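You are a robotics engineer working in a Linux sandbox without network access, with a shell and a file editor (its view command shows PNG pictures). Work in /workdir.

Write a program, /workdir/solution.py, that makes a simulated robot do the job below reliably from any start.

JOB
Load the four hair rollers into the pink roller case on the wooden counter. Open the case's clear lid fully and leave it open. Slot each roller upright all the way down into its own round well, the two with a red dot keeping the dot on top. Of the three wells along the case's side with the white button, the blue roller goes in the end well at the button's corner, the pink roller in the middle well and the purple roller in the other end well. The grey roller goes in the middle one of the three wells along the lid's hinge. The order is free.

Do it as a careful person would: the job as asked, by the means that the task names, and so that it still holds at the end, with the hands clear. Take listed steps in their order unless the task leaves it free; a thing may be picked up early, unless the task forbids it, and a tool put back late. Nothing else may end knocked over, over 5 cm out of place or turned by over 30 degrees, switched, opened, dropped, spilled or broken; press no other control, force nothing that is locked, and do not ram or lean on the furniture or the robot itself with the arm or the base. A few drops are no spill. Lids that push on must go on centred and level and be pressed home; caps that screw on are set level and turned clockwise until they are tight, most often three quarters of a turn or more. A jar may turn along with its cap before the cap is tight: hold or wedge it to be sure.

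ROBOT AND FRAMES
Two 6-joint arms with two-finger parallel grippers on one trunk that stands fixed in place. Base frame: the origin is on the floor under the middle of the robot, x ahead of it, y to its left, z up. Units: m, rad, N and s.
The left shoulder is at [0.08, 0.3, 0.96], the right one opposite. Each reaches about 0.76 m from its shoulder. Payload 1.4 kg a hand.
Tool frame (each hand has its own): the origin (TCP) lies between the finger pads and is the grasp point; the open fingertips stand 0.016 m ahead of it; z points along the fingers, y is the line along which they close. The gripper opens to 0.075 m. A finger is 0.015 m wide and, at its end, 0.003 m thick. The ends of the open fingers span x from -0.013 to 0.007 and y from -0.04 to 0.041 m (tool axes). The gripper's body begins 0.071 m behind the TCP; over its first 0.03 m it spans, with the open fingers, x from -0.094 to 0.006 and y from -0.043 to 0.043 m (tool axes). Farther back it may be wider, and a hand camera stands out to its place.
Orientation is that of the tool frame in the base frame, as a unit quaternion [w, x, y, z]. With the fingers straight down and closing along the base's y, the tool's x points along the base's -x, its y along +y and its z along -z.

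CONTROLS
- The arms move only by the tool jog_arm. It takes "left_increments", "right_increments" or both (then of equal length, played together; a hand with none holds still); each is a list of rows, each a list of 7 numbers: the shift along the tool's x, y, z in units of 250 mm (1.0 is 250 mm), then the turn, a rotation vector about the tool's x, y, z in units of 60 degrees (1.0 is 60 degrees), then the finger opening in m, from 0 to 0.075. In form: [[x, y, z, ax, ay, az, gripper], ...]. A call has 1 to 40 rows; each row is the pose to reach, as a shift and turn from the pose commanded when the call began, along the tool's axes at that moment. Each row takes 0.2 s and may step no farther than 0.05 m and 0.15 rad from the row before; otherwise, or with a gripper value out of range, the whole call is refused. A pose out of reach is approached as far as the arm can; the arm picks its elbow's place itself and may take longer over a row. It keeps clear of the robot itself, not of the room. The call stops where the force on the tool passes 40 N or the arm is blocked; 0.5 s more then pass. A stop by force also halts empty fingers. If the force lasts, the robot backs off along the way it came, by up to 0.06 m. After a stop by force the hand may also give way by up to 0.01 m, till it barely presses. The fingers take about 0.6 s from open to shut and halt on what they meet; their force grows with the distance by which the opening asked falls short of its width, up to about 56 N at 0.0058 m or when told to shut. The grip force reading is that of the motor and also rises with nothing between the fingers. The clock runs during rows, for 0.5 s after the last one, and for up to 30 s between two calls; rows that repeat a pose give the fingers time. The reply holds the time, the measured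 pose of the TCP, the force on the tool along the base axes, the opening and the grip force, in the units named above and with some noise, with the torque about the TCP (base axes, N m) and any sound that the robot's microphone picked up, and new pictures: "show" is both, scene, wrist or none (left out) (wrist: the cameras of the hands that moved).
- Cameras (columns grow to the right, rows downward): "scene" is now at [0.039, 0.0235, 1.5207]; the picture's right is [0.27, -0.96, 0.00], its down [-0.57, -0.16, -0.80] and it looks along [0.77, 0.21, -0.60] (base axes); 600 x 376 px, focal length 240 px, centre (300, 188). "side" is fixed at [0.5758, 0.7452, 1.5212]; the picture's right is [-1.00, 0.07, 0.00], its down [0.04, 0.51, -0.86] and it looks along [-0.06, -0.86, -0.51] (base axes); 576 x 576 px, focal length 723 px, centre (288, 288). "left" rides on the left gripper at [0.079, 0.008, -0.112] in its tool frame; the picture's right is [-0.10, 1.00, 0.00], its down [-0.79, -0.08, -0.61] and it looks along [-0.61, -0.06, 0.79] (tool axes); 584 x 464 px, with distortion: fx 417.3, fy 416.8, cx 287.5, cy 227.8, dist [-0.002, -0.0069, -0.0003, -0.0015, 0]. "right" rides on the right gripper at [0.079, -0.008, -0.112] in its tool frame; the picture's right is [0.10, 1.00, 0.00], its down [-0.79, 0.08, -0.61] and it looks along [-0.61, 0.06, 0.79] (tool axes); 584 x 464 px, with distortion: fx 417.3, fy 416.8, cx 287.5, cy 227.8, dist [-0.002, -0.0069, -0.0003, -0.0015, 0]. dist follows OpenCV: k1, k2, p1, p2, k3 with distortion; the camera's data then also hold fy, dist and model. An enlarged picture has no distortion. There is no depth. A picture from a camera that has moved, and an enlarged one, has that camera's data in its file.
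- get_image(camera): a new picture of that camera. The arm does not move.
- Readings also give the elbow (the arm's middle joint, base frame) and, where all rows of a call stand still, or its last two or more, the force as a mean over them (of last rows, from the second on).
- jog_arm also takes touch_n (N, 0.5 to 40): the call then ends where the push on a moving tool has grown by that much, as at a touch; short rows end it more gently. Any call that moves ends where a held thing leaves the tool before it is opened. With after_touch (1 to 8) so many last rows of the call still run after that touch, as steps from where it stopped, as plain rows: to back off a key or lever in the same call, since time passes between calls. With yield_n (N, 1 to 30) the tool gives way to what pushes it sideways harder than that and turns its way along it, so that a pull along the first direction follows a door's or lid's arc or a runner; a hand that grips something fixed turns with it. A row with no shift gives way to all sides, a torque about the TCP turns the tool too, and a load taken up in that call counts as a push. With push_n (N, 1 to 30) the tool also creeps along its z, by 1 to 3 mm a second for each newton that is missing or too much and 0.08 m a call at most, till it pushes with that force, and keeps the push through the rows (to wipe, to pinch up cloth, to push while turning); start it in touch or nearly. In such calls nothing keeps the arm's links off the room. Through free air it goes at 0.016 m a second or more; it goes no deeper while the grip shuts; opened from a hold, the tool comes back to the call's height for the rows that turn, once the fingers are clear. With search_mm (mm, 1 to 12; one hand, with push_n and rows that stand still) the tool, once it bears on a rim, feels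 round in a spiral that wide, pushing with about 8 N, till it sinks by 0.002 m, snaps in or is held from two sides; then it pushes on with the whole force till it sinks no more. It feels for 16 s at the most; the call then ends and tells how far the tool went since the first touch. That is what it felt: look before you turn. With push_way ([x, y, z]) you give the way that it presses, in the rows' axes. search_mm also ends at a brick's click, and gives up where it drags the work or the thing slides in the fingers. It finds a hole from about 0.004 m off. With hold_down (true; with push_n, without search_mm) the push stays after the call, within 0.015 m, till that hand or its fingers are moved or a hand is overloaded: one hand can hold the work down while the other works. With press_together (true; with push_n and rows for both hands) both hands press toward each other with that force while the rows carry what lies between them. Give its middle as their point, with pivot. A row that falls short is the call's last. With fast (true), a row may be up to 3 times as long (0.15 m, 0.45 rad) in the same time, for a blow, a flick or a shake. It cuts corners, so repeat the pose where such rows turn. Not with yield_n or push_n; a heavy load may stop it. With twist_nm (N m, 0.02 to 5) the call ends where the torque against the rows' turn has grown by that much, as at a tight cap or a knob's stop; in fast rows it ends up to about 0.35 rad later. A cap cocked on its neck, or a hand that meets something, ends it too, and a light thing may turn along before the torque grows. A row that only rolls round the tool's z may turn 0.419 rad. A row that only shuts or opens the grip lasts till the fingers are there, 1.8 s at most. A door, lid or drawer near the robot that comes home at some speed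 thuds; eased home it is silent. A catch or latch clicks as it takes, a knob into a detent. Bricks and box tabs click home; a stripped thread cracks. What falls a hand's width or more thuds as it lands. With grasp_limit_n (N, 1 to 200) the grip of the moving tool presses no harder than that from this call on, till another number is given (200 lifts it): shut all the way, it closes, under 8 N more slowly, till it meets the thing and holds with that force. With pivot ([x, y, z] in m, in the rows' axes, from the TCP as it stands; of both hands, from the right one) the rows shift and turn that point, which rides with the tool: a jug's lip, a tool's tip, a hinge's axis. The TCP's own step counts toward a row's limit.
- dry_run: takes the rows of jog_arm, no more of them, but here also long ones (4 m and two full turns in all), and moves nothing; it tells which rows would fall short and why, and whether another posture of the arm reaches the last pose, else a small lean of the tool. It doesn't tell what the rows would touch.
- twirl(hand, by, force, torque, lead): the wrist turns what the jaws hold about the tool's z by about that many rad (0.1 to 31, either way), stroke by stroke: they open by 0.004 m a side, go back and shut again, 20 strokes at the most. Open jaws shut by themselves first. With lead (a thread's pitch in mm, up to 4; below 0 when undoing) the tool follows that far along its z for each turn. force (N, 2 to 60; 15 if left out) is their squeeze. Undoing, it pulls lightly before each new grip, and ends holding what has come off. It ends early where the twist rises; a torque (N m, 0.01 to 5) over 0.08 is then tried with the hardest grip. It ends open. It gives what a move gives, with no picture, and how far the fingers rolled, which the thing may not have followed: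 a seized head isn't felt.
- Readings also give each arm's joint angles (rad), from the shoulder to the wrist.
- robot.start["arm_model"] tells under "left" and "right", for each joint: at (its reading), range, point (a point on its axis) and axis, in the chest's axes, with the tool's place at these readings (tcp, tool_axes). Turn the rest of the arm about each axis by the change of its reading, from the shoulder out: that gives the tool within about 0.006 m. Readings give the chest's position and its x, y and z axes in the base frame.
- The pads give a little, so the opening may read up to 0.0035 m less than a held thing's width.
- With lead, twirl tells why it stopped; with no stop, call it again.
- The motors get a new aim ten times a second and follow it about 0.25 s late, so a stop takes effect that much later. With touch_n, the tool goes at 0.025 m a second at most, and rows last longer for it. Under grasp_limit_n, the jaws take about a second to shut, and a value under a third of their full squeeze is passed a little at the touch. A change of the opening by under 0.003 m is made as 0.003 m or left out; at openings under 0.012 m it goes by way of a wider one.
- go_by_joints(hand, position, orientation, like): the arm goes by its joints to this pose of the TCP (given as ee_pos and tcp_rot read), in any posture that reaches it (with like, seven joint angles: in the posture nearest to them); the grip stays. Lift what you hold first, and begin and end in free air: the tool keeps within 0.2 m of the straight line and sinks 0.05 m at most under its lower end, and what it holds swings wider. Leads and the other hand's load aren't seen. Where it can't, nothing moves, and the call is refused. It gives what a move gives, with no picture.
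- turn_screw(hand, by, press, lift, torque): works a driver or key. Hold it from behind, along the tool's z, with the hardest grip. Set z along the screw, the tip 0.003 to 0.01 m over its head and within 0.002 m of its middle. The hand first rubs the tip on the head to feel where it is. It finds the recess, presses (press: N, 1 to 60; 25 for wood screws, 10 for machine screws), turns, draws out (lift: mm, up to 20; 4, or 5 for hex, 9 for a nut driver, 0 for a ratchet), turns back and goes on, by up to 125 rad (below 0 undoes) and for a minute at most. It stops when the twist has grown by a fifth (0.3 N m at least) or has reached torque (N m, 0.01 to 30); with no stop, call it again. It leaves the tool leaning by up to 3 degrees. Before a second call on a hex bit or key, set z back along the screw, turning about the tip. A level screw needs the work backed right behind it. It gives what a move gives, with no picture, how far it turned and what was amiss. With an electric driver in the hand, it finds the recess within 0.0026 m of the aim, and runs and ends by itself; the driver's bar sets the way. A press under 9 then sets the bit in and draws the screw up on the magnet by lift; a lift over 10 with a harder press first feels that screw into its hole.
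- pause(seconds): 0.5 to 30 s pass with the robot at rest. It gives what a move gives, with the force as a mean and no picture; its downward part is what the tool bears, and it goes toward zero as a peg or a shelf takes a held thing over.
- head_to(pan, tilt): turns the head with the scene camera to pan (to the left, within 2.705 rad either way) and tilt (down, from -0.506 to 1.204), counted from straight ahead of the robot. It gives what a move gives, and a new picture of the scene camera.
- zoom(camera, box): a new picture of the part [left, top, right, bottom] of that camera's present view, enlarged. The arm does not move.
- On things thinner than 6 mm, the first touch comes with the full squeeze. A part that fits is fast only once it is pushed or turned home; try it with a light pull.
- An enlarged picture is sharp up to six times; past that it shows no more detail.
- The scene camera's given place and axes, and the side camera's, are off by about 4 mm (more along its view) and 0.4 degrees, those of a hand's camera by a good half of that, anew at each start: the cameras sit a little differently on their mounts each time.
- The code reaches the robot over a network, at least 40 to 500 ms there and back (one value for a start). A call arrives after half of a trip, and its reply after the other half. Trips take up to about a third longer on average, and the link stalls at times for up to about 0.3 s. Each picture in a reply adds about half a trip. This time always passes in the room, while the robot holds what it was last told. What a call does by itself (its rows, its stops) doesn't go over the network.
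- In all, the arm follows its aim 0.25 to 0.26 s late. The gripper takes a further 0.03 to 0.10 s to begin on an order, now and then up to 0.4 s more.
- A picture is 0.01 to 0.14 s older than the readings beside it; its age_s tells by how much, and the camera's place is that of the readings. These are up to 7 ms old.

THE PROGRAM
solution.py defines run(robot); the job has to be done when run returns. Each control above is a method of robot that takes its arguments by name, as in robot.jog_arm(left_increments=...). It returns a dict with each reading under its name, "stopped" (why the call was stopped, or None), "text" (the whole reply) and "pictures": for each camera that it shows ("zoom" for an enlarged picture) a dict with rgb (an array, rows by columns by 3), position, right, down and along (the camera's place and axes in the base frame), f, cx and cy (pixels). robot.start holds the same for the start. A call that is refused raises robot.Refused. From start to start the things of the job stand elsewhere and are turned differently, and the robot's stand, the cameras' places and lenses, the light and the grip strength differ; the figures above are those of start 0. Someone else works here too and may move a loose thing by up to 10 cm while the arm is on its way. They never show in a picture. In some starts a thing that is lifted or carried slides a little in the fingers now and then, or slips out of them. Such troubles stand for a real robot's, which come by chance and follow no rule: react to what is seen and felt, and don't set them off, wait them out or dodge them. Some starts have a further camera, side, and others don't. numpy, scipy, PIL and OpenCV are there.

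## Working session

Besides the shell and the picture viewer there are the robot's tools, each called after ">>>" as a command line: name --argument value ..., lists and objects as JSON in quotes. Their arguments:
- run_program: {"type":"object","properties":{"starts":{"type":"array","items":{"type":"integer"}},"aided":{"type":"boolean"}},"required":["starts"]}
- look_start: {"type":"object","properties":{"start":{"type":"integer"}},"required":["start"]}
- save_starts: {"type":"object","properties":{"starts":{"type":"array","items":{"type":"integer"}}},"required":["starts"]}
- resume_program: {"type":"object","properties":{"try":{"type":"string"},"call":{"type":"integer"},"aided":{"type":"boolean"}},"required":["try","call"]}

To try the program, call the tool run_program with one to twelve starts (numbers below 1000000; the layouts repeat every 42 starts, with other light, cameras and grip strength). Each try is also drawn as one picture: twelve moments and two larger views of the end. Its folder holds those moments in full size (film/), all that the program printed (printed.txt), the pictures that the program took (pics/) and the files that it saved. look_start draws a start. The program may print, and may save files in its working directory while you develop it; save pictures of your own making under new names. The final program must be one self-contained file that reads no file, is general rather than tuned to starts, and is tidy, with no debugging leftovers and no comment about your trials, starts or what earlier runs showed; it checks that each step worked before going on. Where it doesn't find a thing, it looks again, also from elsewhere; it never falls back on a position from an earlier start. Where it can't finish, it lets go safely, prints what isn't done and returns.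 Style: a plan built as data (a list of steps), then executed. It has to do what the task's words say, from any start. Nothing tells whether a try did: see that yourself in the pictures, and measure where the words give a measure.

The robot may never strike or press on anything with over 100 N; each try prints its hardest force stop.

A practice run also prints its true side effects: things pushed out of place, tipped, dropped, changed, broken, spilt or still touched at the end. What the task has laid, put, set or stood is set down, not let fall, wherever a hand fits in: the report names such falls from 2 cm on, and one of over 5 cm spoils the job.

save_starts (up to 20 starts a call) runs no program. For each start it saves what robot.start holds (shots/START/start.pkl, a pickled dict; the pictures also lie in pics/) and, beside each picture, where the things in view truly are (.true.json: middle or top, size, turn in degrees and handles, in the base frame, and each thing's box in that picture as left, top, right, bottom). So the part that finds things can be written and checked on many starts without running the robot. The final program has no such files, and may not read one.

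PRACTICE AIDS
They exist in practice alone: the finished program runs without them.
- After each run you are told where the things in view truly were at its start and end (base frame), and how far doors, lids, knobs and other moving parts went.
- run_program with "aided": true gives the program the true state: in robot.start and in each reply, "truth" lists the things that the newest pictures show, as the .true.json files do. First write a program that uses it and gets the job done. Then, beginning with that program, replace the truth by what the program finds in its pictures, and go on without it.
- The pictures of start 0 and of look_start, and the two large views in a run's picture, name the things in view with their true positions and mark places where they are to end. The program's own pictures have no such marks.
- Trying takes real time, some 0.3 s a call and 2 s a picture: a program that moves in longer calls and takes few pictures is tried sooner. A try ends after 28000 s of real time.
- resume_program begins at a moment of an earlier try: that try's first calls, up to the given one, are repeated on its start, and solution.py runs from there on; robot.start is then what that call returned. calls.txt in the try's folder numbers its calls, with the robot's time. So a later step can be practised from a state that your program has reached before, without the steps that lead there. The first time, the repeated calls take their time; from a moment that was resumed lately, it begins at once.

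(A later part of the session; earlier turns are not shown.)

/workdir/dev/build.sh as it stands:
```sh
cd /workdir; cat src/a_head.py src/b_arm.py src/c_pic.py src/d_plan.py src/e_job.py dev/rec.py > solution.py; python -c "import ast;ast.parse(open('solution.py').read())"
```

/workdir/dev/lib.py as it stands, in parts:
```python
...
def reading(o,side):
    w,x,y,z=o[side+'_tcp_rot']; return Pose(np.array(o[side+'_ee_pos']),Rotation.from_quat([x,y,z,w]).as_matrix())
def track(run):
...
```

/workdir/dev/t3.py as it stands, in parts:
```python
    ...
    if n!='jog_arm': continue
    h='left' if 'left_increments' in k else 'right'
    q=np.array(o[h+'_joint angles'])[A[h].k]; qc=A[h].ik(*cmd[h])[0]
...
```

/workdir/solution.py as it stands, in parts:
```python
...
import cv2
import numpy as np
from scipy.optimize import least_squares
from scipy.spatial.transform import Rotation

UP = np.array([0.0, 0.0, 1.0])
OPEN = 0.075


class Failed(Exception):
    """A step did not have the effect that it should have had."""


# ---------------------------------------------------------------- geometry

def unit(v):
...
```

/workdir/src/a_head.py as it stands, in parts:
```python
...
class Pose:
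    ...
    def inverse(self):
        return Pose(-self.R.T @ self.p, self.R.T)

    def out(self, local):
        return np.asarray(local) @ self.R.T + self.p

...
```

View /workdir/runs/008_start0/film.png

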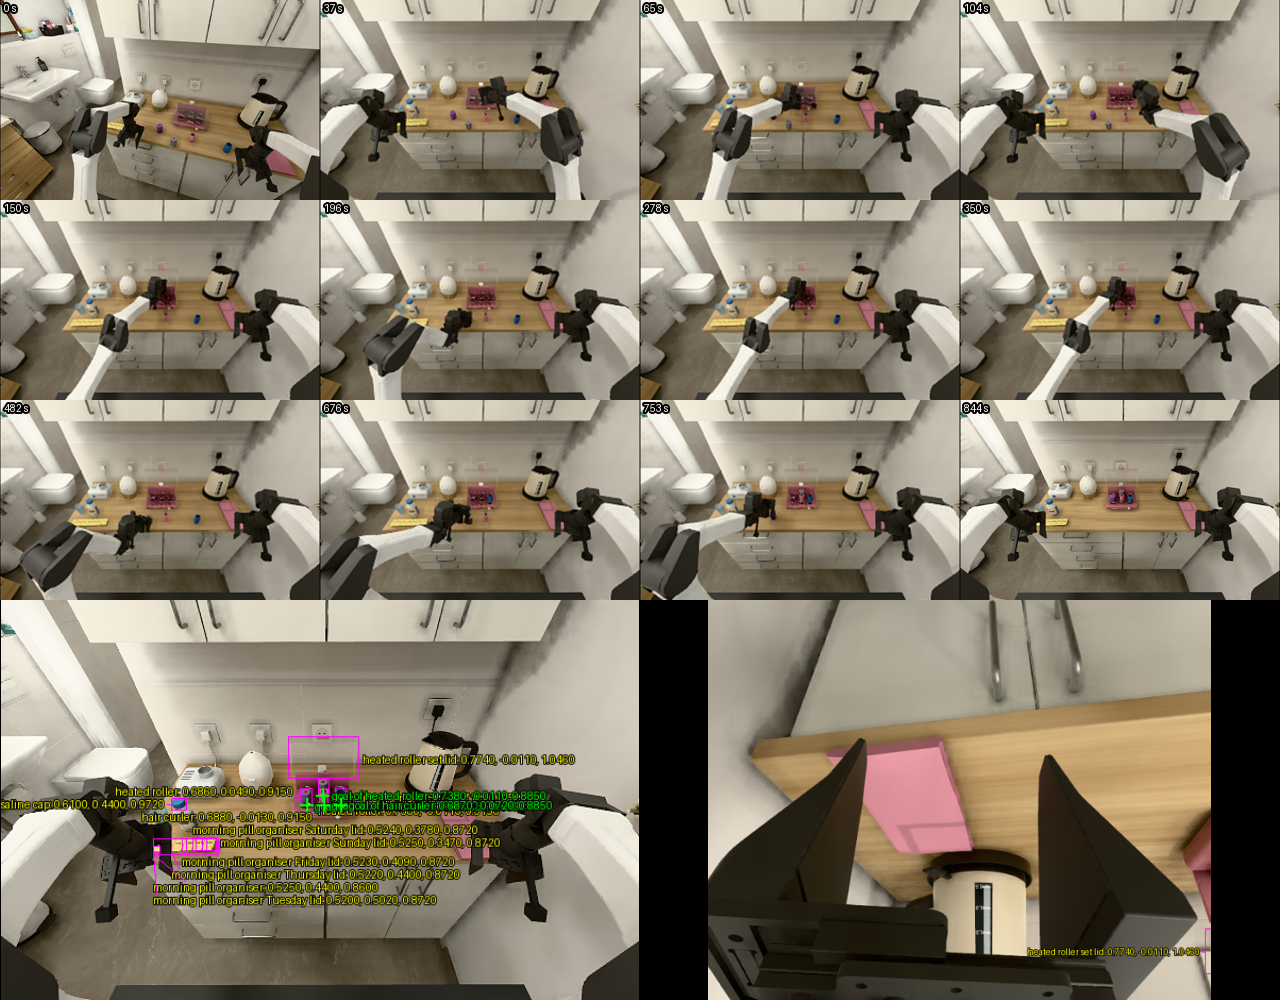

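```bash
cd /workdir; awk -F'[][]' '$2>440' runs/008_start0/out.txt | grep -E "STEP|foot|FAILED|PLAN" | cut -c1-110 | tail -75; ls runs/008_start0/pics | sed -n 40,75p | tr '\n' ' '; sed -n 70,82p runs/008_start0/calls.txt | cut -c1-200
```

```text
[448] PLAN ((seat right blue) (seat left purple)) 
[448] STEP seat right blue  
[460] foot [-93.0 -24.2 47.4]  err [0.512 1.1 0.008] tilt 9
[462] foot [0.788 1.1 35.0]  err [0.729 -0.057 1.0] tilt 0
[464] foot [1.1 -1.5 26.4]  err [0.218 -0.341 0.385] tilt 1
[466] foot [-0.122 1.1 13.6]  err [1.6 1.4 0.573] tilt 1
[468] foot [3.2 3.0 0.815]  err [3.9 2.0 0.809] tilt 1
[474] PLAN ((seat left grey) (seat left pink) (seat left purple)) 
[474] STEP seat left grey  
[486] foot [-155.6 53.3 49.2]  err [1.7 1.6 0.813] tilt 19
[488] foot [9.0 -4.4 67.8]  err [15.4 -9.2 45.7] tilt 2
[490] foot [-0.689 4.3 22.1]  err [8.4 -2.5 0.089] tilt 1
[492] foot [-3.0 0.590 22.5]  err [-0.623 -0.718 0.495] tilt 0
[494] foot [0.732 0.836 19.1]  err [2.1 0.648 2.1] tilt 0
[496] foot [-4.1 2.9 9.2]  err [-1.6 1.9 2.1] tilt 1
[498] foot [-11.3 7.4 -2.2]  err [-8.9 5.4 -2.5] tilt 1
[504] STEP seat left pink  
[516] foot [-95.1 37.9 47.8]  err [1.5 0.809 0.479] tilt 8
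[518] foot [-1.7 -1.2 36.6]  err [1.4 -0.298 0.604] tilt 0
[520] foot [-0.441 0.875 25.1]  err [0.619 -0.382 0.051] tilt 0
[522] foot [-0.408 -2.1 17.8]  err [1.1 -0.181 0.810] tilt 0
[524] foot [5.8 -1.5 0.664]  err [3.6 -0.642 0.662] tilt 1
[530] STEP seat left purple  
[542] foot [-83.5 8.9 46.7]  err [-0.104 0.170 0.494] tilt 6
[544] foot [-2.5 0.308 34.8]  err [0.671 -0.887 0.790] tilt 0
[546] foot [-0.560 2.0 25.9]  err [0.565 -0.282 0.860] tilt 0
[548] foot [-1.0 1.6 25.5]  err [0.188 -0.533 0.502] tilt 0
[550] foot [-0.336 -0.274 29.8]  err [0.816 -0.333 0.799] tilt 0
[552] foot [4.2 -3.4 22.4]  err [0.715 -0.184 0.346] tilt 2
[554] foot [-0.277 -2.5 29.8]  err [0.590 -0.514 0.815] tilt 1
[556] foot [-1.6 -0.478 28.3]  err [0.715 -0.624 0.313] tilt 0
[558] foot [-1.3 1.6 23.2]  err [-0.013 -0.712 0.150] tilt 1
[560] foot [-0.640 -1.3 30.1]  err [0.388 -0.344 0.074] tilt 0
[562] foot [1.4 0.021 31.9]  err [1.2 -0.061 0.924] tilt 1
[564] foot [1.4 0.381 30.3]  err [0.466 -0.700 0.270] tilt 0
[566] foot [1.2 0.710 26.0]  err [0.270 -0.296 0.022] tilt 0
[568] foot [-0.909 0.724 27.9]  err [0.315 -0.507 0.929] tilt 0
[570] foot [4.6 -4.7 22.4]  err [0.268 -0.481 0.370] tilt 2
[572] foot [-0.775 -2.4 34.3]  err [0.518 -0.523 0.321] tilt 0
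[574] foot [0.648 -0.486 27.1]  err [0.688 -0.749 0.132] tilt 1
[575] FAILED the purple roller did not go into its well 
[585] PLAN ((seat left purple)) 
[585] STEP seat left purple  
[597] foot [-83.9 8.4 47.1]  err [0.395 0.075 0.936] tilt 6
[599] foot [-3.7 -1.2 34.8]  err [0.456 -0.438 0.771] tilt 0
[601] foot [-0.868 0.235 25.4]  err [0.294 0.106 0.395] tilt 0
[603] foot [-1.4 0.265 11.9]  err [-0.579 0.162 -0.123] tilt 1
[605] foot [-0.168 0.576 0.254]  err [-0.586 0.190 0.246] tilt 0
[611] PLAN () 
036_zoom.png 039_zoom.json 039_zoom.png 041_left.json 041_left.png 062_zoom.json 062_zoom.png 063_zoom.json 063_zoom.png 076_zoom.json 076_zoom.png 077_zoom.json 077_zoom.png 080_zoom.json 080_zoom.png 082_left.json 082_left.png 086_left.json 086_left.png 089_left.json 089_left.png 092_left.json 092_left.png 094_left.json 094_left.png 096_left.json 096_left.png 099_left.json 099_left.png 101_left.json 101_left.png 103_left.json 103_left.png 105_left.json 105_left.png 107_left.json 70 122.8 s jog_arm
71 125.3 s jog_arm
72 125.4 s get_image
73 127.7 s jog_arm
74 127.8 s get_image
75 131.7 s jog_arm
76 131.8 s get_image
77 133.3 s jog_arm
78 133.5 s get_image
79 134.8 s jog_arm
80 134.9 s get_image
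81 136.1 s jog_arm
82 136.2 s get_image
```

```bash
cd /workdir; cat dev/lib.py dev/t11.py dev/mont.py
```

```text
import sys,pickle,json,glob,os
exec(open('/workdir/src/a_head.py').read()); exec(open('/workdir/src/b_arm.py').read()); exec(open('/workdir/src/c_pic.py').read()); exec(open('/workdir/src/d_plan.py').read())
from scipy.ndimage import map_coordinates
np.set_printoptions(precision=4,suppress=True,linewidth=200)
from PIL import Image
def loadpic(path):
    d=json.load(open(path.replace('.png','.json'))); d['rgb']=np.array(Image.open(path).convert('RGB')); return d
def reading(o,side):
    w,x,y,z=o[side+'_tcp_rot']; return Pose(np.array(o[side+'_ee_pos']),Rotation.from_quat([x,y,z,w]).as_matrix())
def track(run):
    start,log,notes=pickle.load(open(run+'/log.pkl','rb'))[:3]; out={}
    for side in('left','right'):
        K=Kinematics(start,side); cmd=reading(start,side); rec=[]
        for i,(n,k,o) in enumerate(log):
            if n=='jog_arm' and side+'_increments' in k:
                path=[K.solve(cmd)[0]]
                for r in k[side+'_increments']:
                    c=cmd@Pose(np.array(r[:3])*.25,turn(np.array(r[3:6])*np.radians(60))); path.append(K.solve(c)[0])
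                cmd=c; m=reading(o,side)
                rec.append(dict(i=i+1,path=np.array(path),q=K.solve(m)[0],cmd=cmd,meas=m,stopped=o['stopped'],oor='out of reach' in o['text'],spare=K.solve(cmd)[1],F=np.array(o[side+'_wrist_force'])))
        out[side]=(K,rec)
    return start,out

def named(t):
    o={}
    for r in t:
        if r['name']=='hair curler': o['pink' if r['size'][0]<0.032 else 'blue']=r
    hv=sorted([r for r in t if r['name']=='heated roller'],key=lambda r:r['centre'][1])
    if len(hv)==2: o['grey'],o['purple']=hv
    return o
RL={r.name:r for r in ROLLERS}
exec(open('dev/lib.py').read())
import time
def show(p,items,name=None,sc=2):
    im=cv2.resize(p.rgb[...,::-1],None,fx=sc,fy=sc,interpolation=cv2.INTER_CUBIC)
    for P,col in items:
        for u,v in p.project(P): cv2.circle(im,(int(round((u+.5)*sc-.5)),int(round((v+.5)*sc-.5))),1,col,-1)
    if name: cv2.imwrite(name,im)
    return im
if __name__=='__main__':
  start,log,notes=pickle.load(open('runs/007_start0/log.pkl','rb'))
  files=sorted(glob.glob('runs/007_start0/pics/*.png')); files=[f for f in files if ('left' in f or 'right' in f) and '000_' not in f]
  assert len(files)==len(notes)
  RL={r.name:r for r in ROLLERS}; ims=[]
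  for f,(call,cp,cR,tp,tR) in zip(files,notes):
    n=int(os.path.basename(f)[:3])
    if n<60: continue
    name='grey' if n<90 else 'pink' if n<124 else 'blue' if n<154 else 'purple'; ro=RL[name]
    p=Picture(loadpic(f)); p.pose=Pose(cp,cR); tcp=Pose(tp,tR)
    T=log[call-1][2]['truth']; t=min([r for r in T if r['name'] in('heated roller','hair curler')],key=lambda r:np.linalg.norm(r['centre']-tp))
    w=[r for r in T if 'well' in r['name']]; lid=[r for r in T if 'set lid' in r['name']]
    e=along_axis(np.array(t['centre'])+[.003,-.003,.003],UP); t0=time.time()
    S=np.diag([.005,.005,.005,.08,.08,0]); g=np.arange(-2,2.1,.4)
    pose,q=fit_roller(p,ro,e,S,grid(g[::2],g,g,[0],[-1,0,1],[0]),above=.910 if t['centre'][0]>.67 else -9); t1=time.time()-t0
    c0=Pose(np.array([.710,-.01,.85]),np.eye(3))
    case,qc=fit_case(p,c0,np.diag([.003]*3+[.008]*3),tp,[np.zeros(6)],14)
    loc=tcp.into(pose.p); ax=tcp.R.T@pose.R[:,2]
    print(n,name,'q %.2f'%q,'in hand',(loc*1000).round(1),'pitch %.1f side %.1f'%(np.degrees(np.arctan2(-ax[0],-ax[2])),np.degrees(ax[1])),'| case %.2f'%qc,((case.p-c0.p)*1000).round(1),np.degrees(turn_vector(case.R)).round(1),'| rel-truth',((case.into(pose.p)-c0.into(t['centre']))*1000).round(1),lid[0]['pivot'] if lid else '','%.1fs'%t1)
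    if n in(60,72,78,94,108,114,144,170):
        ims.append(show(p,[(outline(ro,pose.p,pose.R[:,2],p.pose.p,count=28)[0][0],(0,255,0)),(case.out(rim_curves()[0]),(0,255,255))],sc=1.5)[:400])
  cv2.imwrite('view/m1.png',np.vstack([np.hstack(ims[i:i+2]) for i in range(0,8,2)]))
import sys
from PIL import Image, ImageDraw
# mont.py out cols scale files...
out,cols,sc=sys.argv[1],int(sys.argv[2]),float(sys.argv[3]); fs=sys.argv[4:]
ims=[Image.open(f).convert('RGB') for f in fs]
ims=[m.resize((int(m.width*sc),int(m.height*sc)),Image.LANCZOS) for m in ims]
w=max(m.width for m in ims); h=max(m.height for m in ims)
W=Image.new('RGB',(w*cols,h*((len(ims)+cols-1)//cols)))
for i,m in enumerate(ims):
    ImageDraw.Draw(m).text((3,3),fs[i].split('/')[-1],fill=(255,255,0)); W.paste(m,(w*(i%cols),h*(i//cols)))
W.save(out)
```

```bash
cd /workdir; P=runs/008_start0/pics; python dev/mont.py view/m1.png 3 0.85 $P/092_left.png $P/094_left.png $P/096_left.png $P/099_left.png $P/101_left.png $P/103_left.png
```

```text
(no output)
```

View /workdir/view/m1.png

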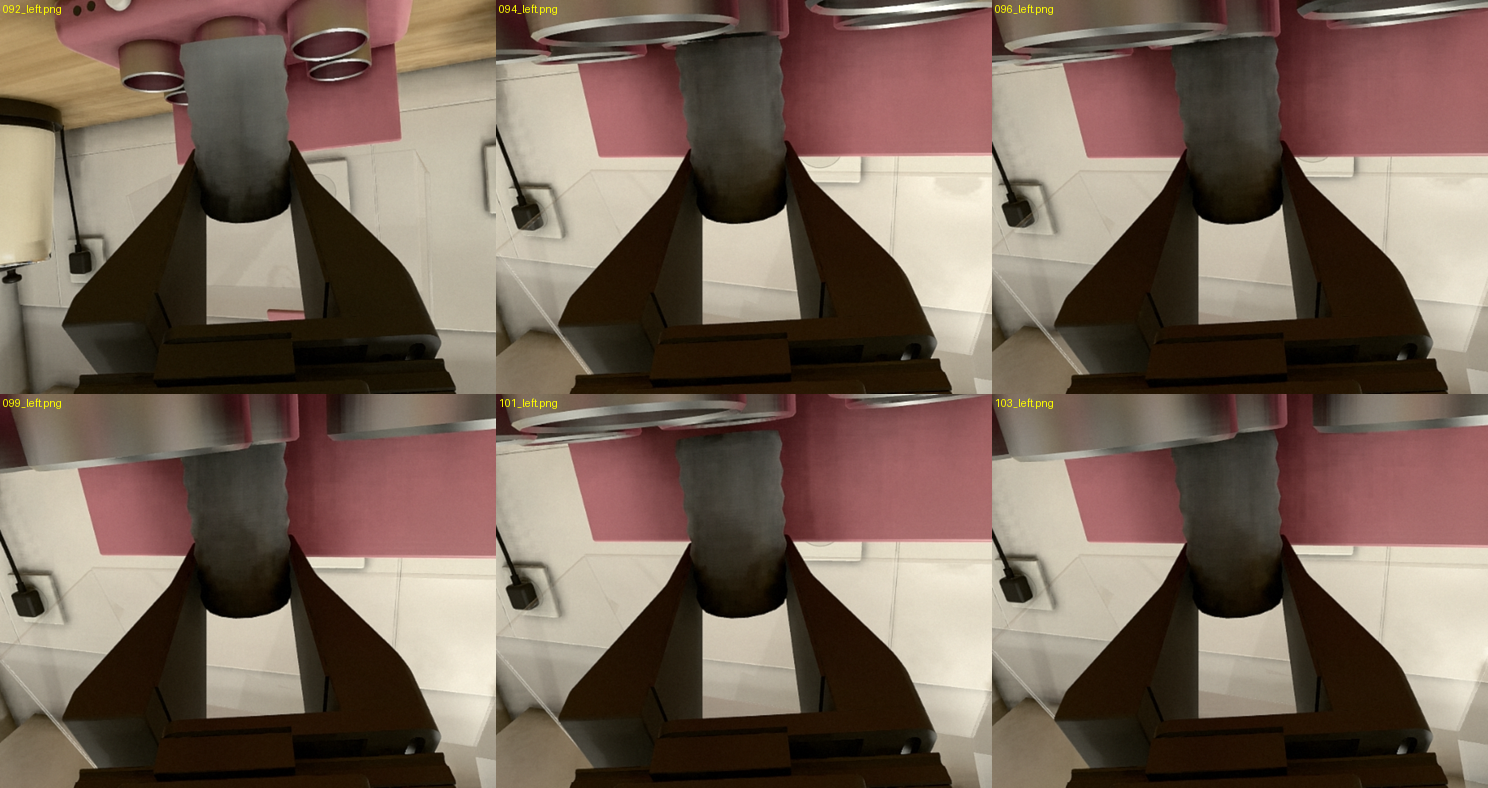

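```bash
cd /workdir; cat > dev/t16.py <<'E'
exec(open('dev/lib.py').read())
run=sys.argv[1]; a,b=int(sys.argv[2]),int(sys.argv[3]); side=sys.argv[4]
start,log,notes=pickle.load(open(run+'/log.pkl','rb'))
_,tr=track(run); K,rec=tr[side]; R={r['i']:r for r in rec}
for i in range(a,b+1):
    n,k,o=log[i-1]
    s=f"{i} {n} t={o.get('time_s')}"
    if side+'_ee_pos' in o:
        m=reading(o,side); s+=f" pos {(m.p*1000).round(1)} q {np.array(o[side+'_joint angles']).round(3)} F {o[side+'_wrist_force']}"
    if i in R: s+=f"\n      rows {len(k[side+'_increments'])} cmd {(R[i]['cmd'].p*1000).round(1)} qcmd {R[i]['path'][-1].round(3)} spare {R[i]['spare']*1000:.1f} qsolve {R[i]['q'].round(3)}"
    if o.get('truth') and n=='get_image':
        t=min([r for r in o['truth'] if r['name'] in('heated roller','hair curler')],key=lambda r:np.linalg.norm(r['centre']-m.p)); s+=f" truth {np.array(t['centre'])*1000}"
    print(s)
E
python dev/t16.py runs/008_start0 73 84 left; python dev/t16.py runs/008_start0 485 498 left; python - <<'E'
import pickle
s,log,n=pickle.load(open('/workdir/runs/008_start0/log.pkl','rb'))
print(log[74][2]['text']); print(log[486][2]['text'])
E
```

```text
73 jog_arm t=127.7 pos [592.8  13.8 998. ] q [0.548 0.644 0.    1.19  0.323 1.798 0.098] F [-6.0, 4.1, -2.6]
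      rows 7 cmd [594.1  10.8 996.2] qcmd [0.553 0.656 1.177 0.323 1.806 0.105] spare 55.6 qsolve [0.547 0.643 1.191 0.322 1.796 0.098]
74 get_image t=None truth [594.  23. 962.]
75 jog_arm t=131.7 pos [727.7 -14.8 998.6] q [0.487 1.19  0.    0.49  0.103 1.78  0.014] F [-12.0, 6.5, 0.3]
      rows 15 cmd [728.3 -13.2 984.4] qcmd [0.484 1.225 0.446 0.144 1.777 0.008] spare 2.7 qsolve [0.486 1.191 0.488 0.104 1.781 0.014]
76 get_image t=None truth [731.  -8. 937.]
77 jog_arm t=133.3 pos [727.5 -15.9 979.2] q [0.492 1.199 0.    0.536 0.065 1.794 0.007] F [11.3, -4.9, 1.3]
      rows 4 cmd [725.1 -17.2 987.6] qcmd [0.495 1.173 0.563 0.053 1.796 0.003] spare 6.7 qsolve [0.491 1.197 0.538 0.063 1.793 0.006]
78 get_image t=None truth [736.  -8. 937.]
79 jog_arm t=134.8 pos [725.9 -18.5 975.4] q [ 0.497  1.164  0.     0.642 -0.033  1.801  0.003] F [9.4, -4.2, 1.6]
      rows 3 cmd [723.8 -20.4 991.8] qcmd [ 0.501  1.132  0.667 -0.057  1.803 -0.001] spare 11.7 qsolve [ 0.497  1.165  0.64  -0.033  1.801  0.002]
80 get_image t=None truth [737. -11. 934.]
81 jog_arm t=136.1 pos [726.6 -17.1 981.7] q [ 0.494  1.159  0.     0.632 -0.023  1.792  0.007] F [-7.6, 3.7, -2.0]
      rows 2 cmd [725.9 -18.8 987.6] qcmd [ 0.493  1.151  0.629 -0.021  1.785  0.017] spare 9.7 qsolve [ 0.493  1.16   0.629 -0.021  1.792  0.007]
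82 get_image t=None truth [737. -12. 941.]
83 jog_arm t=137.5 pos [724.1 -13.9 979.5] q [ 0.494  1.105  0.     0.778 -0.154  1.801  0.002] F [8.4, -4.7, -0.5]
      rows 3 cmd [725.2 -13.7 996.4] qcmd [ 0.493  1.091  0.768 -0.161  1.804 -0.003] spare 17.8 qsolve [ 0.493  1.105  0.78  -0.157  1.802  0.002]
84 get_image t=None truth [736. -10. 938.]
485 jog_arm t=689.9 pos [589.1  31.  998.7] q [ 0.49   0.574  0.     1.304  0.262  1.637 -0.016] F [-5.8, 1.2, -2.4]
      rows 5 cmd [593.4  30.5 997.1] qcmd [ 0.486  0.594  1.275  0.274  1.634 -0.012] spare 67.5 qsolve [ 0.49   0.575  1.302  0.265  1.638 -0.016]
486 get_image t=None truth [589.  37. 962.]
487 jog_arm t=693.5 pos [ 731.6  -13.5 1021.4] q [ 0.449  1.232  0.     0.33   0.195  1.613 -0.058] F [-6.8, 4.0, 1.5]
      rows 14 cmd [730. -11. 985.] qcmd [ 0.447  1.262  0.347  0.229  1.609 -0.059] spare 0.7 qsolve [ 0.449  1.231  0.333  0.195  1.611 -0.056]
488 get_image t=None truth [729.  -5. 937.]
489 jog_arm t=696.0 pos [729.5 -16.3 979.6] q [ 0.456  1.253  0.     0.396  0.182  1.62  -0.045] F [-4.8, 3.2, -0.5]
      rows 7 cmd [725.4 -15.2 963.9] qcmd [ 0.457  1.328  0.256  0.304  1.625 -0.04 ] spare 0.0 qsolve [ 0.455  1.251  0.398  0.18   1.619 -0.046]
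490 get_image t=None truth [730.  -5. 937.]
491 jog_arm t=697.6 pos [728.4 -18.5 975.1] q [ 0.461  1.229  0.     0.464  0.131  1.63  -0.035] F [11.8, -5.7, 1.6]
      rows 4 cmd [727.3 -20.  983.9] qcmd [ 0.462  1.217  0.462  0.135  1.631 -0.031] spare 3.2 qsolve [ 0.46   1.227  0.47   0.128  1.63  -0.035]
492 get_image t=None truth [736. -10. 937.]
493 jog_arm t=699.4 pos [732.2 -16.5 974.4] q [ 0.452  1.232  0.     0.478  0.096  1.618 -0.035] F [5.2, -2.8, 0.5]
      rows 2 cmd [732.8 -15.6 971.6] qcmd [ 0.449  1.253  0.435  0.131  1.61  -0.031] spare 2.4 qsolve [ 0.452  1.232  0.476  0.099  1.617 -0.036]
494 get_image t=None truth [737. -11. 932.]
495 jog_arm t=701.1 pos [728.5 -18.4 965. ] q [ 0.459  1.192  0.     0.593  0.024  1.623 -0.031] F [12.7, -5.4, 0.6]
      rows 4 cmd [727.7 -20.  975.4] qcmd [ 0.461  1.175  0.602  0.013  1.628 -0.029] spare 8.4 qsolve [ 0.458  1.195  0.585  0.03   1.624 -0.032]
496 get_image t=None truth [737. -11. 922.]
497 jog_arm t=703.1 pos [727.8 -17.8 956.3] q [ 0.459  1.147  0.     0.763 -0.155  1.63  -0.03 ] F [7.5, -4.0, 1.7]
      rows 6 cmd [727.4 -20.2 957. ] qcmd [ 0.461  1.147  0.768 -0.17   1.629 -0.022] spare 17.9 qsolve [ 0.459  1.147  0.764 -0.157  1.629 -0.03 ]
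498 get_image t=None truth [739. -11. 915.]
time_s: 131.7
left_ee_pos: [0.7277, -0.0148, 0.9986]
left_tcp_rot: [0.626, 0.117, 0.768, -0.076]
left_wrist_force: [-12.0, 6.5, 0.3]
left_wrist_torque: [-0.1, -0.1, 0.03]
left_finger_gap: 0.0344
left_grip_force: 16.9
left_joint angles: [0.487, 1.19, 0.0, 0.49, 0.103, 1.78, 0.014]
left_elbow: [0.294, 0.1761, 1.058]
right_ee_pos: [0.3352, -0.3804, 0.9911]
right_tcp_rot: [0.151, 0.131, 0.979, -0.025]
right_wrist_force: [-0.3, 0.5, -0.3]
right_wrist_torque: [-0.01, -0.01, -0.03]
right_finger_gap: 0.0748
right_grip_force: 0.1
right_joint angles: [-0.278, -0.061, 0.0, 1.833, 1.063, 1.578, -0.012]
right_elbow: [0.0641, -0.3009, 1.223]
left joints allow a turn about the tool's z of: [1.92, -1.92]
chest position: [0.0, -0.0001, 0.9601]
chest axes: [[1.0, 0.0, 0.0], [0.0, 1.0, 0.0], [0.0, 0.0, 1.0]]
head pan, tilt: [0.0, 0.749]
time_s: 693.5
left_ee_pos: [0.7316, -0.0135, 1.0214]
left_tcp_rot: [0.628, 0.18, 0.749, -0.109]
left_wrist_force: [-6.8, 4.0, 1.5]
left_wrist_torque: [-0.07, -0.1, 0.02]
left_finger_gap: 0.0348
left_grip_force: 16.5
left_joint angles: [0.449, 1.232, 0.0, 0.33, 0.195, 1.613, -0.058]
left_elbow: [0.302, 0.183, 1.0481]
right_ee_pos: [0.3365, -0.3816, 1.0007]
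right_tcp_rot: [0.165, 0.13, 0.977, -0.028]
right_wrist_force: [-1.2, 0.5, -2.1]
right_wrist_torque: [0.0, -0.04, -0.06]
right_finger_gap: 0.0752
right_grip_force: 0.1
right_joint angles: [-0.281, -0.079, 0.0, 1.815, 1.07, 1.578, -0.017]
right_elbow: [0.0592, -0.3, 1.2229]
left joints allow a turn about the tool's z of: [1.92, -2.094]
chest position: [0.0, -0.0001, 0.9601]
chest axes: [[1.0, 0.0, 0.0], [0.0, 1.0, 0.0], [0.0, 0.0, 1.0]]
head pan, tilt: [0.0, 0.749]
```

```bash
cd /workdir; cat > dev/t17.py <<'E'
exec(open('dev/lib.py').read())
run=sys.argv[1]
start,log,notes=pickle.load(open(run+'/log.pkl','rb'))
for i,(n,k,o) in enumerate(log):
    if n=='get_image' and k['camera'] in('left','right') and log[i-1][0]=='jog_arm':
        side=k['camera']; p=o['pictures'][side]; s=start['pictures'][side]
        mount=reading(start,side).inverse().out(np.array(s['position']))
        d=np.array(p['position'])-reading(log[i-1][2],side).out(mount)
        if np.linalg.norm(d)>0.001: print(i+1,side,(d*1000).round(1),p.get('age_s'))
print(log[75][2].keys(), log[75][2]['text'])
E
python dev/t17.py runs/008_start0; sed -n 485,490p runs/008_start0/calls.txt
```

```text
8 left [-1.1 -0.   0.4] 0.087
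10 left [-1.1 -0.3  0.4] 0.072
12 left [-1.2 -0.5  0.1] 0.068
14 left [-1.5 -0.2  0.1] 0.09
34 left [-1.6  0.5 -0.4] 0.079
66 left [-1.6  0.4 -0.2] 0.074
69 left [-1.7  0.3  0.4] 0.08
72 left [-1.6  0.3  0.2] 0.074
74 left [-1.3 -0.1  0.1] 0.077
76 left [-3.   1.  -3.5] 0.08
78 left [-1.9 -0.2 -0.1] 0.1
80 left [-2.1 -0.1  0.1] 0.077
82 left [-1.7 -0.1 -0.1] 0.088
84 left [-1.8  0.2 -0.1] 0.089
86 left [-2.1 -0.   0.1] 0.079
88 left [-1.9 -0.2 -0.2] 0.086
90 left [-1.5 -0.3 -0.4] 0.097
92 left [-1.8 -0.  -0.3] 0.075
94 left [-1.9 -0.2  0.1] 0.084
96 left [-2.  -0.  -0.1] 0.078
98 left [-1.5 -0.  -0. ] 0.092
100 left [-2.1 -0.  -0.2] 0.069
102 left [-1.5 -0.   0.2] 0.09
104 left [-1.6 -0.3 -0.4] 0.097
106 left [-1.9  0.1 -0. ] 0.074
110 left [-1.7 -0.1 -0.2] 0.096
121 left [-1.5  0.  -0.3] 0.091
124 left [-1.7  0.1 -0.1] 0.083
127 left [-1.6 -0.2  0. ] 0.067
129 left [-1.4 -0.5  0.3] 0.075
131 left [-1.3 -0.5  1.3] 0.089
133 left [-1.8  0.1 -0.3] 0.089
135 left [-1.8 -0.   0.3] 0.097
137 left [-1.8 -0.3 -0.1] 0.073
139 left [-1.6  0.2  0.1] 0.098
141 left [-1.7  0.2 -0.2] 0.075
143 left [-2.   0.   0.3] 0.097
145 left [-1.8 -0.3 -0.2] 0.084
147 left [-2.1 -0.1 -0. ] 0.069
149 left [-2.  -0.2 -0.4] 0.075
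151 left [-1.5 -0.3 -0.1] 0.08
153 left [-1.8 -0.1 -0.4] 0.097
155 left [-1.8  0.1 -0.4] 0.084
157 left [-1.5 -0.1 -0.1] 0.089
159 left [-1.5  1.   0.1] 0.096
161 left [-1.8 -0.1  0. ] 0.091
165 left [-1.6  0.   0. ] 0.072
176 left [-1.7  0.1 -0.2] 0.078
179 left [-1.6  0.   0. ] 0.07
182 left [-1.9  0.   0.1] 0.088
184 left [-1.5 -0.4  0.1] 0.083
186 left [-1.6  0.1  0.2] 0.093
188 left [-1.9 -0.2 -0.3] 0.08
190 left [-1.6  0.2 -0.1] 0.097
192 left [-1.9 -0.1 -0.1] 0.085
194 left [-1.6  0.2  0.1] 0.08
196 left [-1.7 -0.3 -0. ] 0.089
198 left [-1.8  0.2  0. ] 0.091
200 left [-1.5  0.1  0.3] 0.069
202 left [-1.7 -0.3  0.1] 0.086
204 left [-1.6 -0.4 -0.4] 0.087
206 left [-1.8  0.2  0.2] 0.095
208 left [-1.8 -0.1 -0.3] 0.086
210 left [-1.9 -0.   0. ] 0.095
212 left [-1.6 -0.  -0.3] 0.099
214 left [-1.9 -0.1  0.1] 0.08
216 left [-1.9 -0.4  0. ] 0.077
220 left [-1.3  0.5  0.2] 0.08
231 left [-1.4  0.3 -0.1] 0.084
234 left [-1.7  0.1 -0.1] 0.094
237 left [-1.7  0.2 -0.4] 0.078
239 left [-1.4 -0.3  0.3] 0.083
241 left [-3.3  0.7 -2.9] 0.079
243 left [-1.8  0.2 -0. ] 0.081
245 left [-1.7 -0.2  0.2] 0.081
247 left [-1.7 -0.6 -0.1] 0.091
249 left [-1.6  0.1  0.2] 0.068
251 left [-1.7 -0.1 -0.1] 0.079
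253 left [-1.6 -0.3  0.1] 0.094
255 left [-2.  -0.1 -0.3] 0.081
257 left [-1.9 -0.1 -0.3] 0.072
259 left [-1.5 -0.1 -0.2] 0.094
261 left [-1.8 -0.  -0.1] 0.09
263 left [-1.7  0.1  0. ] 0.076
265 left [-1.9 -0.1 -0. ] 0.076
267 left [-1.7  0.1  0.3] 0.097
269 left [-2.  -0.3  0.2] 0.098
271 left [-1.8  0.   0.3] 0.095
275 left [-1.8  0.2  0.1] 0.075
286 left [-1.5  0.2 -0.3] 0.085
290 left [-1.8 -0.1 -0.1] 0.079
293 left [-1.5  0.   0. ] 0.093
295 left [-1.5 -0.3  0.1] 0.091
297 left [-2.3  0.4 -1. ] 0.091
299 left [-1.7  0.1 -0.1] 0.088
301 left [-1.8 -0.2 -0.3] 0.09
303 left [-1.9 -0.4 -0.2] 0.086
305 left [-2.   0.3  0.1] 0.074
307 left [-1.9 -0.1 -0.1] 0.092
309 left [-1.8 -0.3  0.2] 0.079
311 left [-1.9 -0.3 -0. ] 0.068
313 left [-1.8 -0.4 -0.3] 0.069
315 left [-1.8 -0.3 -0. ] 0.069
317 left [-1.9 -0.1 -0.2] 0.091
319 left [-1.5  0.2 -0.3] 0.087
321 left [-1.8 -0.2 -0.2] 0.099
323 left [-1.4 -0.2 -0.2] 0.071
325 left [-1.8 -0.3  0.2] 0.068
327 left [-1.8  0.1 -0.4] 0.077
331 left [-1.6  0.3  0.1] 0.081
342 left [-1.5 -0.2 -0.2] 0.083
345 left [-2.  -0.1 -0.1] 0.092
348 left [-1.9 -0.3  0.1] 0.08
350 left [-1.3 -0.3 -0. ] 0.088
352 left [-2.7  0.8 -2.1] 0.088
354 left [-0.9 -0.2  2.4] 0.091
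356 left [-1.6  0.2  0.1] 0.092
358 left [-1.7 -0.2  0. ] 0.088
360 left [-1.9 -0.  -0.3] 0.097
362 left [-1.8 -0.3  0.1] 0.086
364 left [-1.9 -0.2 -0.2] 0.071
366 left [-1.6  0.  -0.2] 0.072
368 left [-1.7  0.1  0.2] 0.081
370 left [-2.  -0.2 -0.2] 0.098
372 left [-1.9 -0.1  0.1] 0.081
374 left [-2.1 -0.8 -0. ] 0.075
376 left [-1.7  0.4 -0.1] 0.073
378 left [-1.7  0.   0.2] 0.072
380 left [-2.  -0.1 -0.3] 0.069
382 left [-1.8 -0.   0.1] 0.074
386 left [-1.7  0.4 -0.2] 0.085
397 left [-1.9 -0.2  0.1] 0.097
400 left [-1.9 -0.1 -0. ] 0.09
403 left [-1.6 -0.1  0.2] 0.084
405 left [-1.1  0.1  0.5] 0.069
407 left [-1.4 -0.1  1.6] 0.099
409 left [-1.7  0.1  0.2] 0.086
411 left [-1.6 -0.1  0.1] 0.092
413 left [-1.8  0.2  0.2] 0.09
415 left [-1.6  0.2 -0.5] 0.097
417 left [-1.9 -0.1  0. ] 0.071
419 left [-1.7  0.2  0. ] 0.089
421 left [-2.   0.1 -0.2] 0.084
423 left [-1.7 -0.1 -0.1] 0.07
425 left [-1.7  0.  -0.4] 0.089
427 left [-1.8 -0.   0.2] 0.08
429 left [-1.7  0.1  0.1] 0.095
431 left [-1.7  0.5 -0.2] 0.081
433 left [-1.4 -0.  -0.2] 0.082
435 left [-1.7 -0.2  0.1] 0.093
437 left [-2.  -0.4  0.1] 0.088
441 left [-1.9  0.3 -0.2] 0.08
478 left [-1.8  0.3  0.3] 0.083
481 left [-1.5  0.2 -0.2] 0.088
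484 left [-1.5  0.3 -0. ] 0.096
486 left [-1.3 -0.1 -0.1] 0.095
488 left [-0.7 -0.5  4.5] 0.069
490 left [-1.8 -0.1  0. ] 0.096
492 left [ 0.4 -1.2  2.6] 0.082
494 left [-1.6 -0.  -0.4] 0.067
496 left [-1.7 -0.1 -0.2] 0.084
498 left [-1.8  0.   0.4] 0.088
508 left [-1.6 -0.2  0. ] 0.089
511 left [-1.8 -0.5  0.1] 0.094
514 left [-1.4  0.   0.1] 0.081
516 left [-1.4  0.   0.2] 0.09
518 left [-1.5 -0.3  0.3] 0.071
520 left [-1.   1.  -0.2] 0.068
522 left [-1.5 -0.1 -0.1] 0.088
524 left [-1.6 -0.1  0.2] 0.076
534 left [-1.4 -0.1  0.1] 0.084
537 left [-1.5 -0.4  0.3] 0.067
540 left [-1.4 -0.4 -0. ] 0.099
542 left [-1.3 -0.3  0.4] 0.07
544 left [-1.7 -0.4  0.3] 0.089
546 left [-1.2 -0.3  0. ] 0.099
548 left [-1.5 -0.3  0.2] 0.077
550 left [-1.5 -0.3  0.3] 0.089
552 left [-1.7 -0.3  0. ] 0.074
554 left [-1.8 -0.2  0.4] 0.07
556 left [-1.4  0.1  0.3] 0.068
558 left [-1.5 -0.3  0. ] 0.079
560 left [-1.6 -0.2  0.1] 0.077
562 left [-1.7 -0.2  0.3] 0.075
564 left [-1.4 -0.4  0.6] 0.093
566 left [-1.4 -0.2  0.1] 0.094
568 left [-1.4 -0.1  0.2] 0.082
570 left [-1.4 -0.2  0.5] 0.066
572 left [-1.5 -0.   0.3] 0.083
574 left [-1.6 -0.3  0.3] 0.094
578 left [-1.4 -1.3 -0. ] 0.068
589 left [-1.3 -0.4  0.3] 0.086
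592 left [-1.4  0.  -0. ] 0.068
595 left [-1.6  0.1  0. ] 0.087
597 left [-1.3 -0.2 -0.2] 0.068
599 left [-1.4 -0.5  0.3] 0.093
601 left [-1.2 -0.1  0.1] 0.08
603 left [-1.5 -0.3  0.2] 0.096
605 left [-1.6 -0.6  0. ] 0.094
dict_keys(['stopped', 'text', 'taken', 'truth', 'pictures']) taken
485 689.9 s jog_arm
486 690.0 s get_image
487 693.5 s jog_arm
488 693.7 s get_image
489 696.0 s jog_arm
490 696.0 s get_image
```

```bash
cd /workdir; cp solution.py dev/sol_008.py; python - <<'E'
import pickle,numpy as np
s,log,n=pickle.load(open('/workdir/runs/008_start0/log.pkl','rb'))
rows=log[74][1]['left_increments']
print(np.round(np.array(rows)[:,:6]*[250,250,250,60,60,60],1))
open('solution.py','w').write(f'''
import numpy as np
ROWS={rows!r}
def run(robot):
    def rep(o,tag):
        print(tag,o['time_s'],o['left_ee_pos'],o['left_joint angles'],o['left_wrist_force'])
    def pic():
        o=robot.get_image(camera='left'); p=o['pictures']['left']
        print('   pic',np.round(p['position'],4),p['age_s'],[np.round(r['centre'],4) for r in o['truth'] if r['name']=='heated roller'])
    rep(robot.jog_arm(left_increments=ROWS),'jog')
    for i in range(4): pic()
    for i in range(3):
        rep(robot.pause(seconds=0.5),'pause'); pic()
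''')
E
```

```text
[[-1.080e+01  7.400e+00  1.000e+01 -5.000e-01 -2.700e+00  2.000e-01]
 [-1.740e+01  8.700e+00  1.820e+01 -7.000e-01 -4.600e+00  1.000e-01]
 [-2.400e+01  1.000e+01  2.640e+01 -8.000e-01 -6.500e+00  0.000e+00]
 [-3.040e+01  1.040e+01  3.470e+01 -6.000e-01 -8.400e+00 -1.000e-01]
 [-3.690e+01  1.010e+01  4.290e+01 -2.000e-01 -1.020e+01 -1.000e-01]
 [-4.340e+01  1.140e+01  5.110e+01 -4.000e-01 -1.210e+01 -2.000e-01]
 [-4.990e+01  1.270e+01  5.930e+01 -5.000e-01 -1.400e+01 -3.000e-01]
 [-5.630e+01  1.400e+01  6.750e+01 -6.000e-01 -1.590e+01 -4.000e-01]
 [-6.280e+01  1.530e+01  7.570e+01 -7.000e-01 -1.780e+01 -5.000e-01]
 [-6.910e+01  1.650e+01  8.390e+01 -9.000e-01 -1.960e+01 -6.000e-01]
 [-6.460e+01  1.650e+01  9.360e+01 -9.000e-01 -1.880e+01 -4.000e-01]
 [-6.390e+01  1.640e+01  1.028e+02 -9.000e-01 -1.880e+01 -4.000e-01]
 [-6.310e+01  1.620e+01  1.118e+02 -9.000e-01 -1.880e+01 -4.000e-01]
 [-6.220e+01  1.610e+01  1.208e+02 -9.000e-01 -1.880e+01 -3.000e-01]
 [-6.220e+01  1.610e+01  1.208e+02 -9.000e-01 -1.880e+01 -3.000e-01]]
```

>>> resume_program --try "008_start0" --call 74 --aided true

```text
start 0: the program ran to its end; ended at 136 s after 11 calls; force stops 0; side effects: hot roller is still touched; picture: runs/009_start0/film.png
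truly, at the start (base frame, m): heated roller set lid middle [0.689, -0.01, 0.938], turned to -0.0 degrees (shut 0.0, open 105.0); heated roller middle [0.496, 0.068, 0.88], turned -174.0 degrees; back middle roller well top [0.736, -0.01, 0.885], turned -90.0 degrees; heated roller middle [0.571, 0.173, 0.88], turned -137.0 degrees; front left roller well top [0.684, 0.05, 0.885], turned -90.0 degrees; hair curler middle [0.552, -0.036, 0.88], turned 52.0 degrees; front middle roller well top [0.684, -0.01, 0.885], turned -90.0 degrees; hair curler middle [0.536, -0.232, 0.88], turned -87.0 degrees; front right roller well top [0.684, -0.07, 0.885], turned -90.0 degrees; morning pill organiser Sunday lid middle [0.525, 0.347, 0.872], turned to -0.0 degrees (shut 0.0, open 115.0); morning pill organiser Friday lid middle [0.523, 0.409, 0.872], turned to -0.0 degrees (shut 0.0, open 115.0); morning pill organiser Thursday lid middle [0.522, 0.44, 0.872], turned to -0.0 degrees (shut 0.0, open 115.0); morning pill organiser middle [0.525, 0.44, 0.86], turned -88.0 degrees; morning pill organiser Wednesday lid middle [0.521, 0.471, 0.872], turned to -0.0 degrees (shut 0.0, open 115.0); morning pill organiser Tuesday lid middle [0.52, 0.502, 0.872], turned to -0.0 degrees (shut 0.0, open 115.0); face cloth middle [0.595, -0.48, 0.855], its own corners [[0.474, -0.424, 0.853], [0.474, -0.427, 0.859], [0.713, -0.429, 0.859], [0.714, -0.426, 0.853]], 59% lying open
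truly, at the end (base frame, m): heated roller set lid middle [0.774, -0.011, 1.046], turned to 105.0 degrees (shut 0.0, open 105.0); heated roller middle [0.731, -0.008, 0.94], turned -154.0 degrees; back middle roller well top [0.738, -0.011, 0.885], turned -89.0 degrees; heated roller middle [0.571, 0.173, 0.88], turned -137.0 degrees; front left roller well top [0.685, 0.048, 0.885], turned -89.0 degrees; hair curler middle [0.552, -0.036, 0.88], turned 52.0 degrees; front middle roller well top [0.686, -0.012, 0.885], turned -89.0 degrees; hair curler middle [0.536, -0.232, 0.88], turned -87.0 degrees; front right roller well top [0.687, -0.072, 0.885], turned -89.0 degrees; heated roller set middle [0.712, -0.012, 0.904], turned -89.0 degrees; heated roller set cord middle [0.823, -0.008, 0.882]; heated roller set plug middle [0.9, -0.01, 0.871], turned -91.0 degrees; aroma diffuser lid middle [0.81, 0.24, 0.973], turned to -0.0 degrees (shut 0.0, open 105.0); aroma diffuser middle [0.81, 0.24, 0.897], turned -90.0 degrees; face cloth middle [0.595, -0.48, 0.855], its own corners [[0.474, -0.424, 0.853], [0.474, -0.427, 0.859], [0.713, -0.429, 0.859], [0.714, -0.426, 0.853]], 59% lying open; aroma diffuser plug middle [0.982, 0.24, 1.0], turned -90.0 degrees
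truly, parts that move: heated roller set lid turns from 0 (shut) to 105 (open) degrees: -0 at the start, -0 to 105 on the way, 105 at the end; morning pill organiser Sunday lid turns from 0 (shut) to 115 (open) degrees: -0 at the start, -0 to -0 on the way, -0 at the end; morning pill organiser Friday lid turns from 0 (shut) to 115 (open) degrees: -0 at the start, -0 to -0 on the way, -0 at the end; morning pill organiser Thursday lid turns from 0 (shut) to 115 (open) degrees: -0 at the start, -0 to -0 on the way, -0 at the end; morning pill organiser Wednesday lid turns from 0 (shut) to 115 (open) degrees: -0 at the start, -0 to -0 on the way, -0 at the end; morning pill organiser Tuesday lid turns from 0 (shut) to 115 (open) degrees: -0 at the start, -0 to -0 on the way, -0 at the end; heated roller set power button slides from 0 (shut) to 3 (open) mm: -0 at the start, -0 to -0 on the way, -0 at the end; aroma diffuser lid turns from 0 (shut) to 105 (open) degrees: -0 at the start, -0 to -0 on the way, -0 at the end
jog 131.8 [0.7267, -0.0145, 0.9892] [0.487, 1.196, 0.0, 0.496, 0.112, 1.782, 0.016] [0.7, 0.1, -1.4]
   pic [0.6047 0.0304 0.9313] 0.09 [array([ 0.731, -0.008,  0.937]), array([0.571, 0.173, 0.88 ])]
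   pic [0.6041 0.0309 0.9292] 0.069 [array([ 0.731, -0.008,  0.938]), array([0.571, 0.173, 0.88 ])]
   pic [0.6047 0.0308 0.9298] 0.095 [array([ 0.731, -0.008,  0.939]), array([0.571, 0.173, 0.88 ])]
   pic [0.6047 0.0308 0.9299] 0.078 [array([ 0.731, -0.008,  0.939]), array([0.571, 0.173, 0.88 ])]
pause 133.6 [0.7258, -0.0136, 0.9805] [0.487, 1.199, 0.0, 0.508, 0.115, 1.78, 0.016] [-10.1, 4.3, -1.5]
   pic [0.6047 0.0308 0.93  ] 0.089 [array([ 0.731, -0.008,  0.939]), array([0.571, 0.173, 0.88 ])]
pause 134.8 [0.7259, -0.0136, 0.9807] [0.487, 1.199, 0.0, 0.508, 0.115, 1.78, 0.016] [-9.8, 3.5, -2.1]
   pic [0.6048 0.0308 0.9301] 0.087 [array([ 0.731, -0.008,  0.939]), array([0.571, 0.173, 0.88 ])]
pause 136.1 [0.7259, -0.0136, 0.9808] [0.487, 1.199, 0.0, 0.508, 0.115, 1.78, 0.016] [-9.9, 4.6, -3.0]
   pic [0.6049 0.0309 0.9302] 0.075 [array([ 0.731, -0.008,  0.94 ]), array([0.571, 0.173, 0.88 ])]
```

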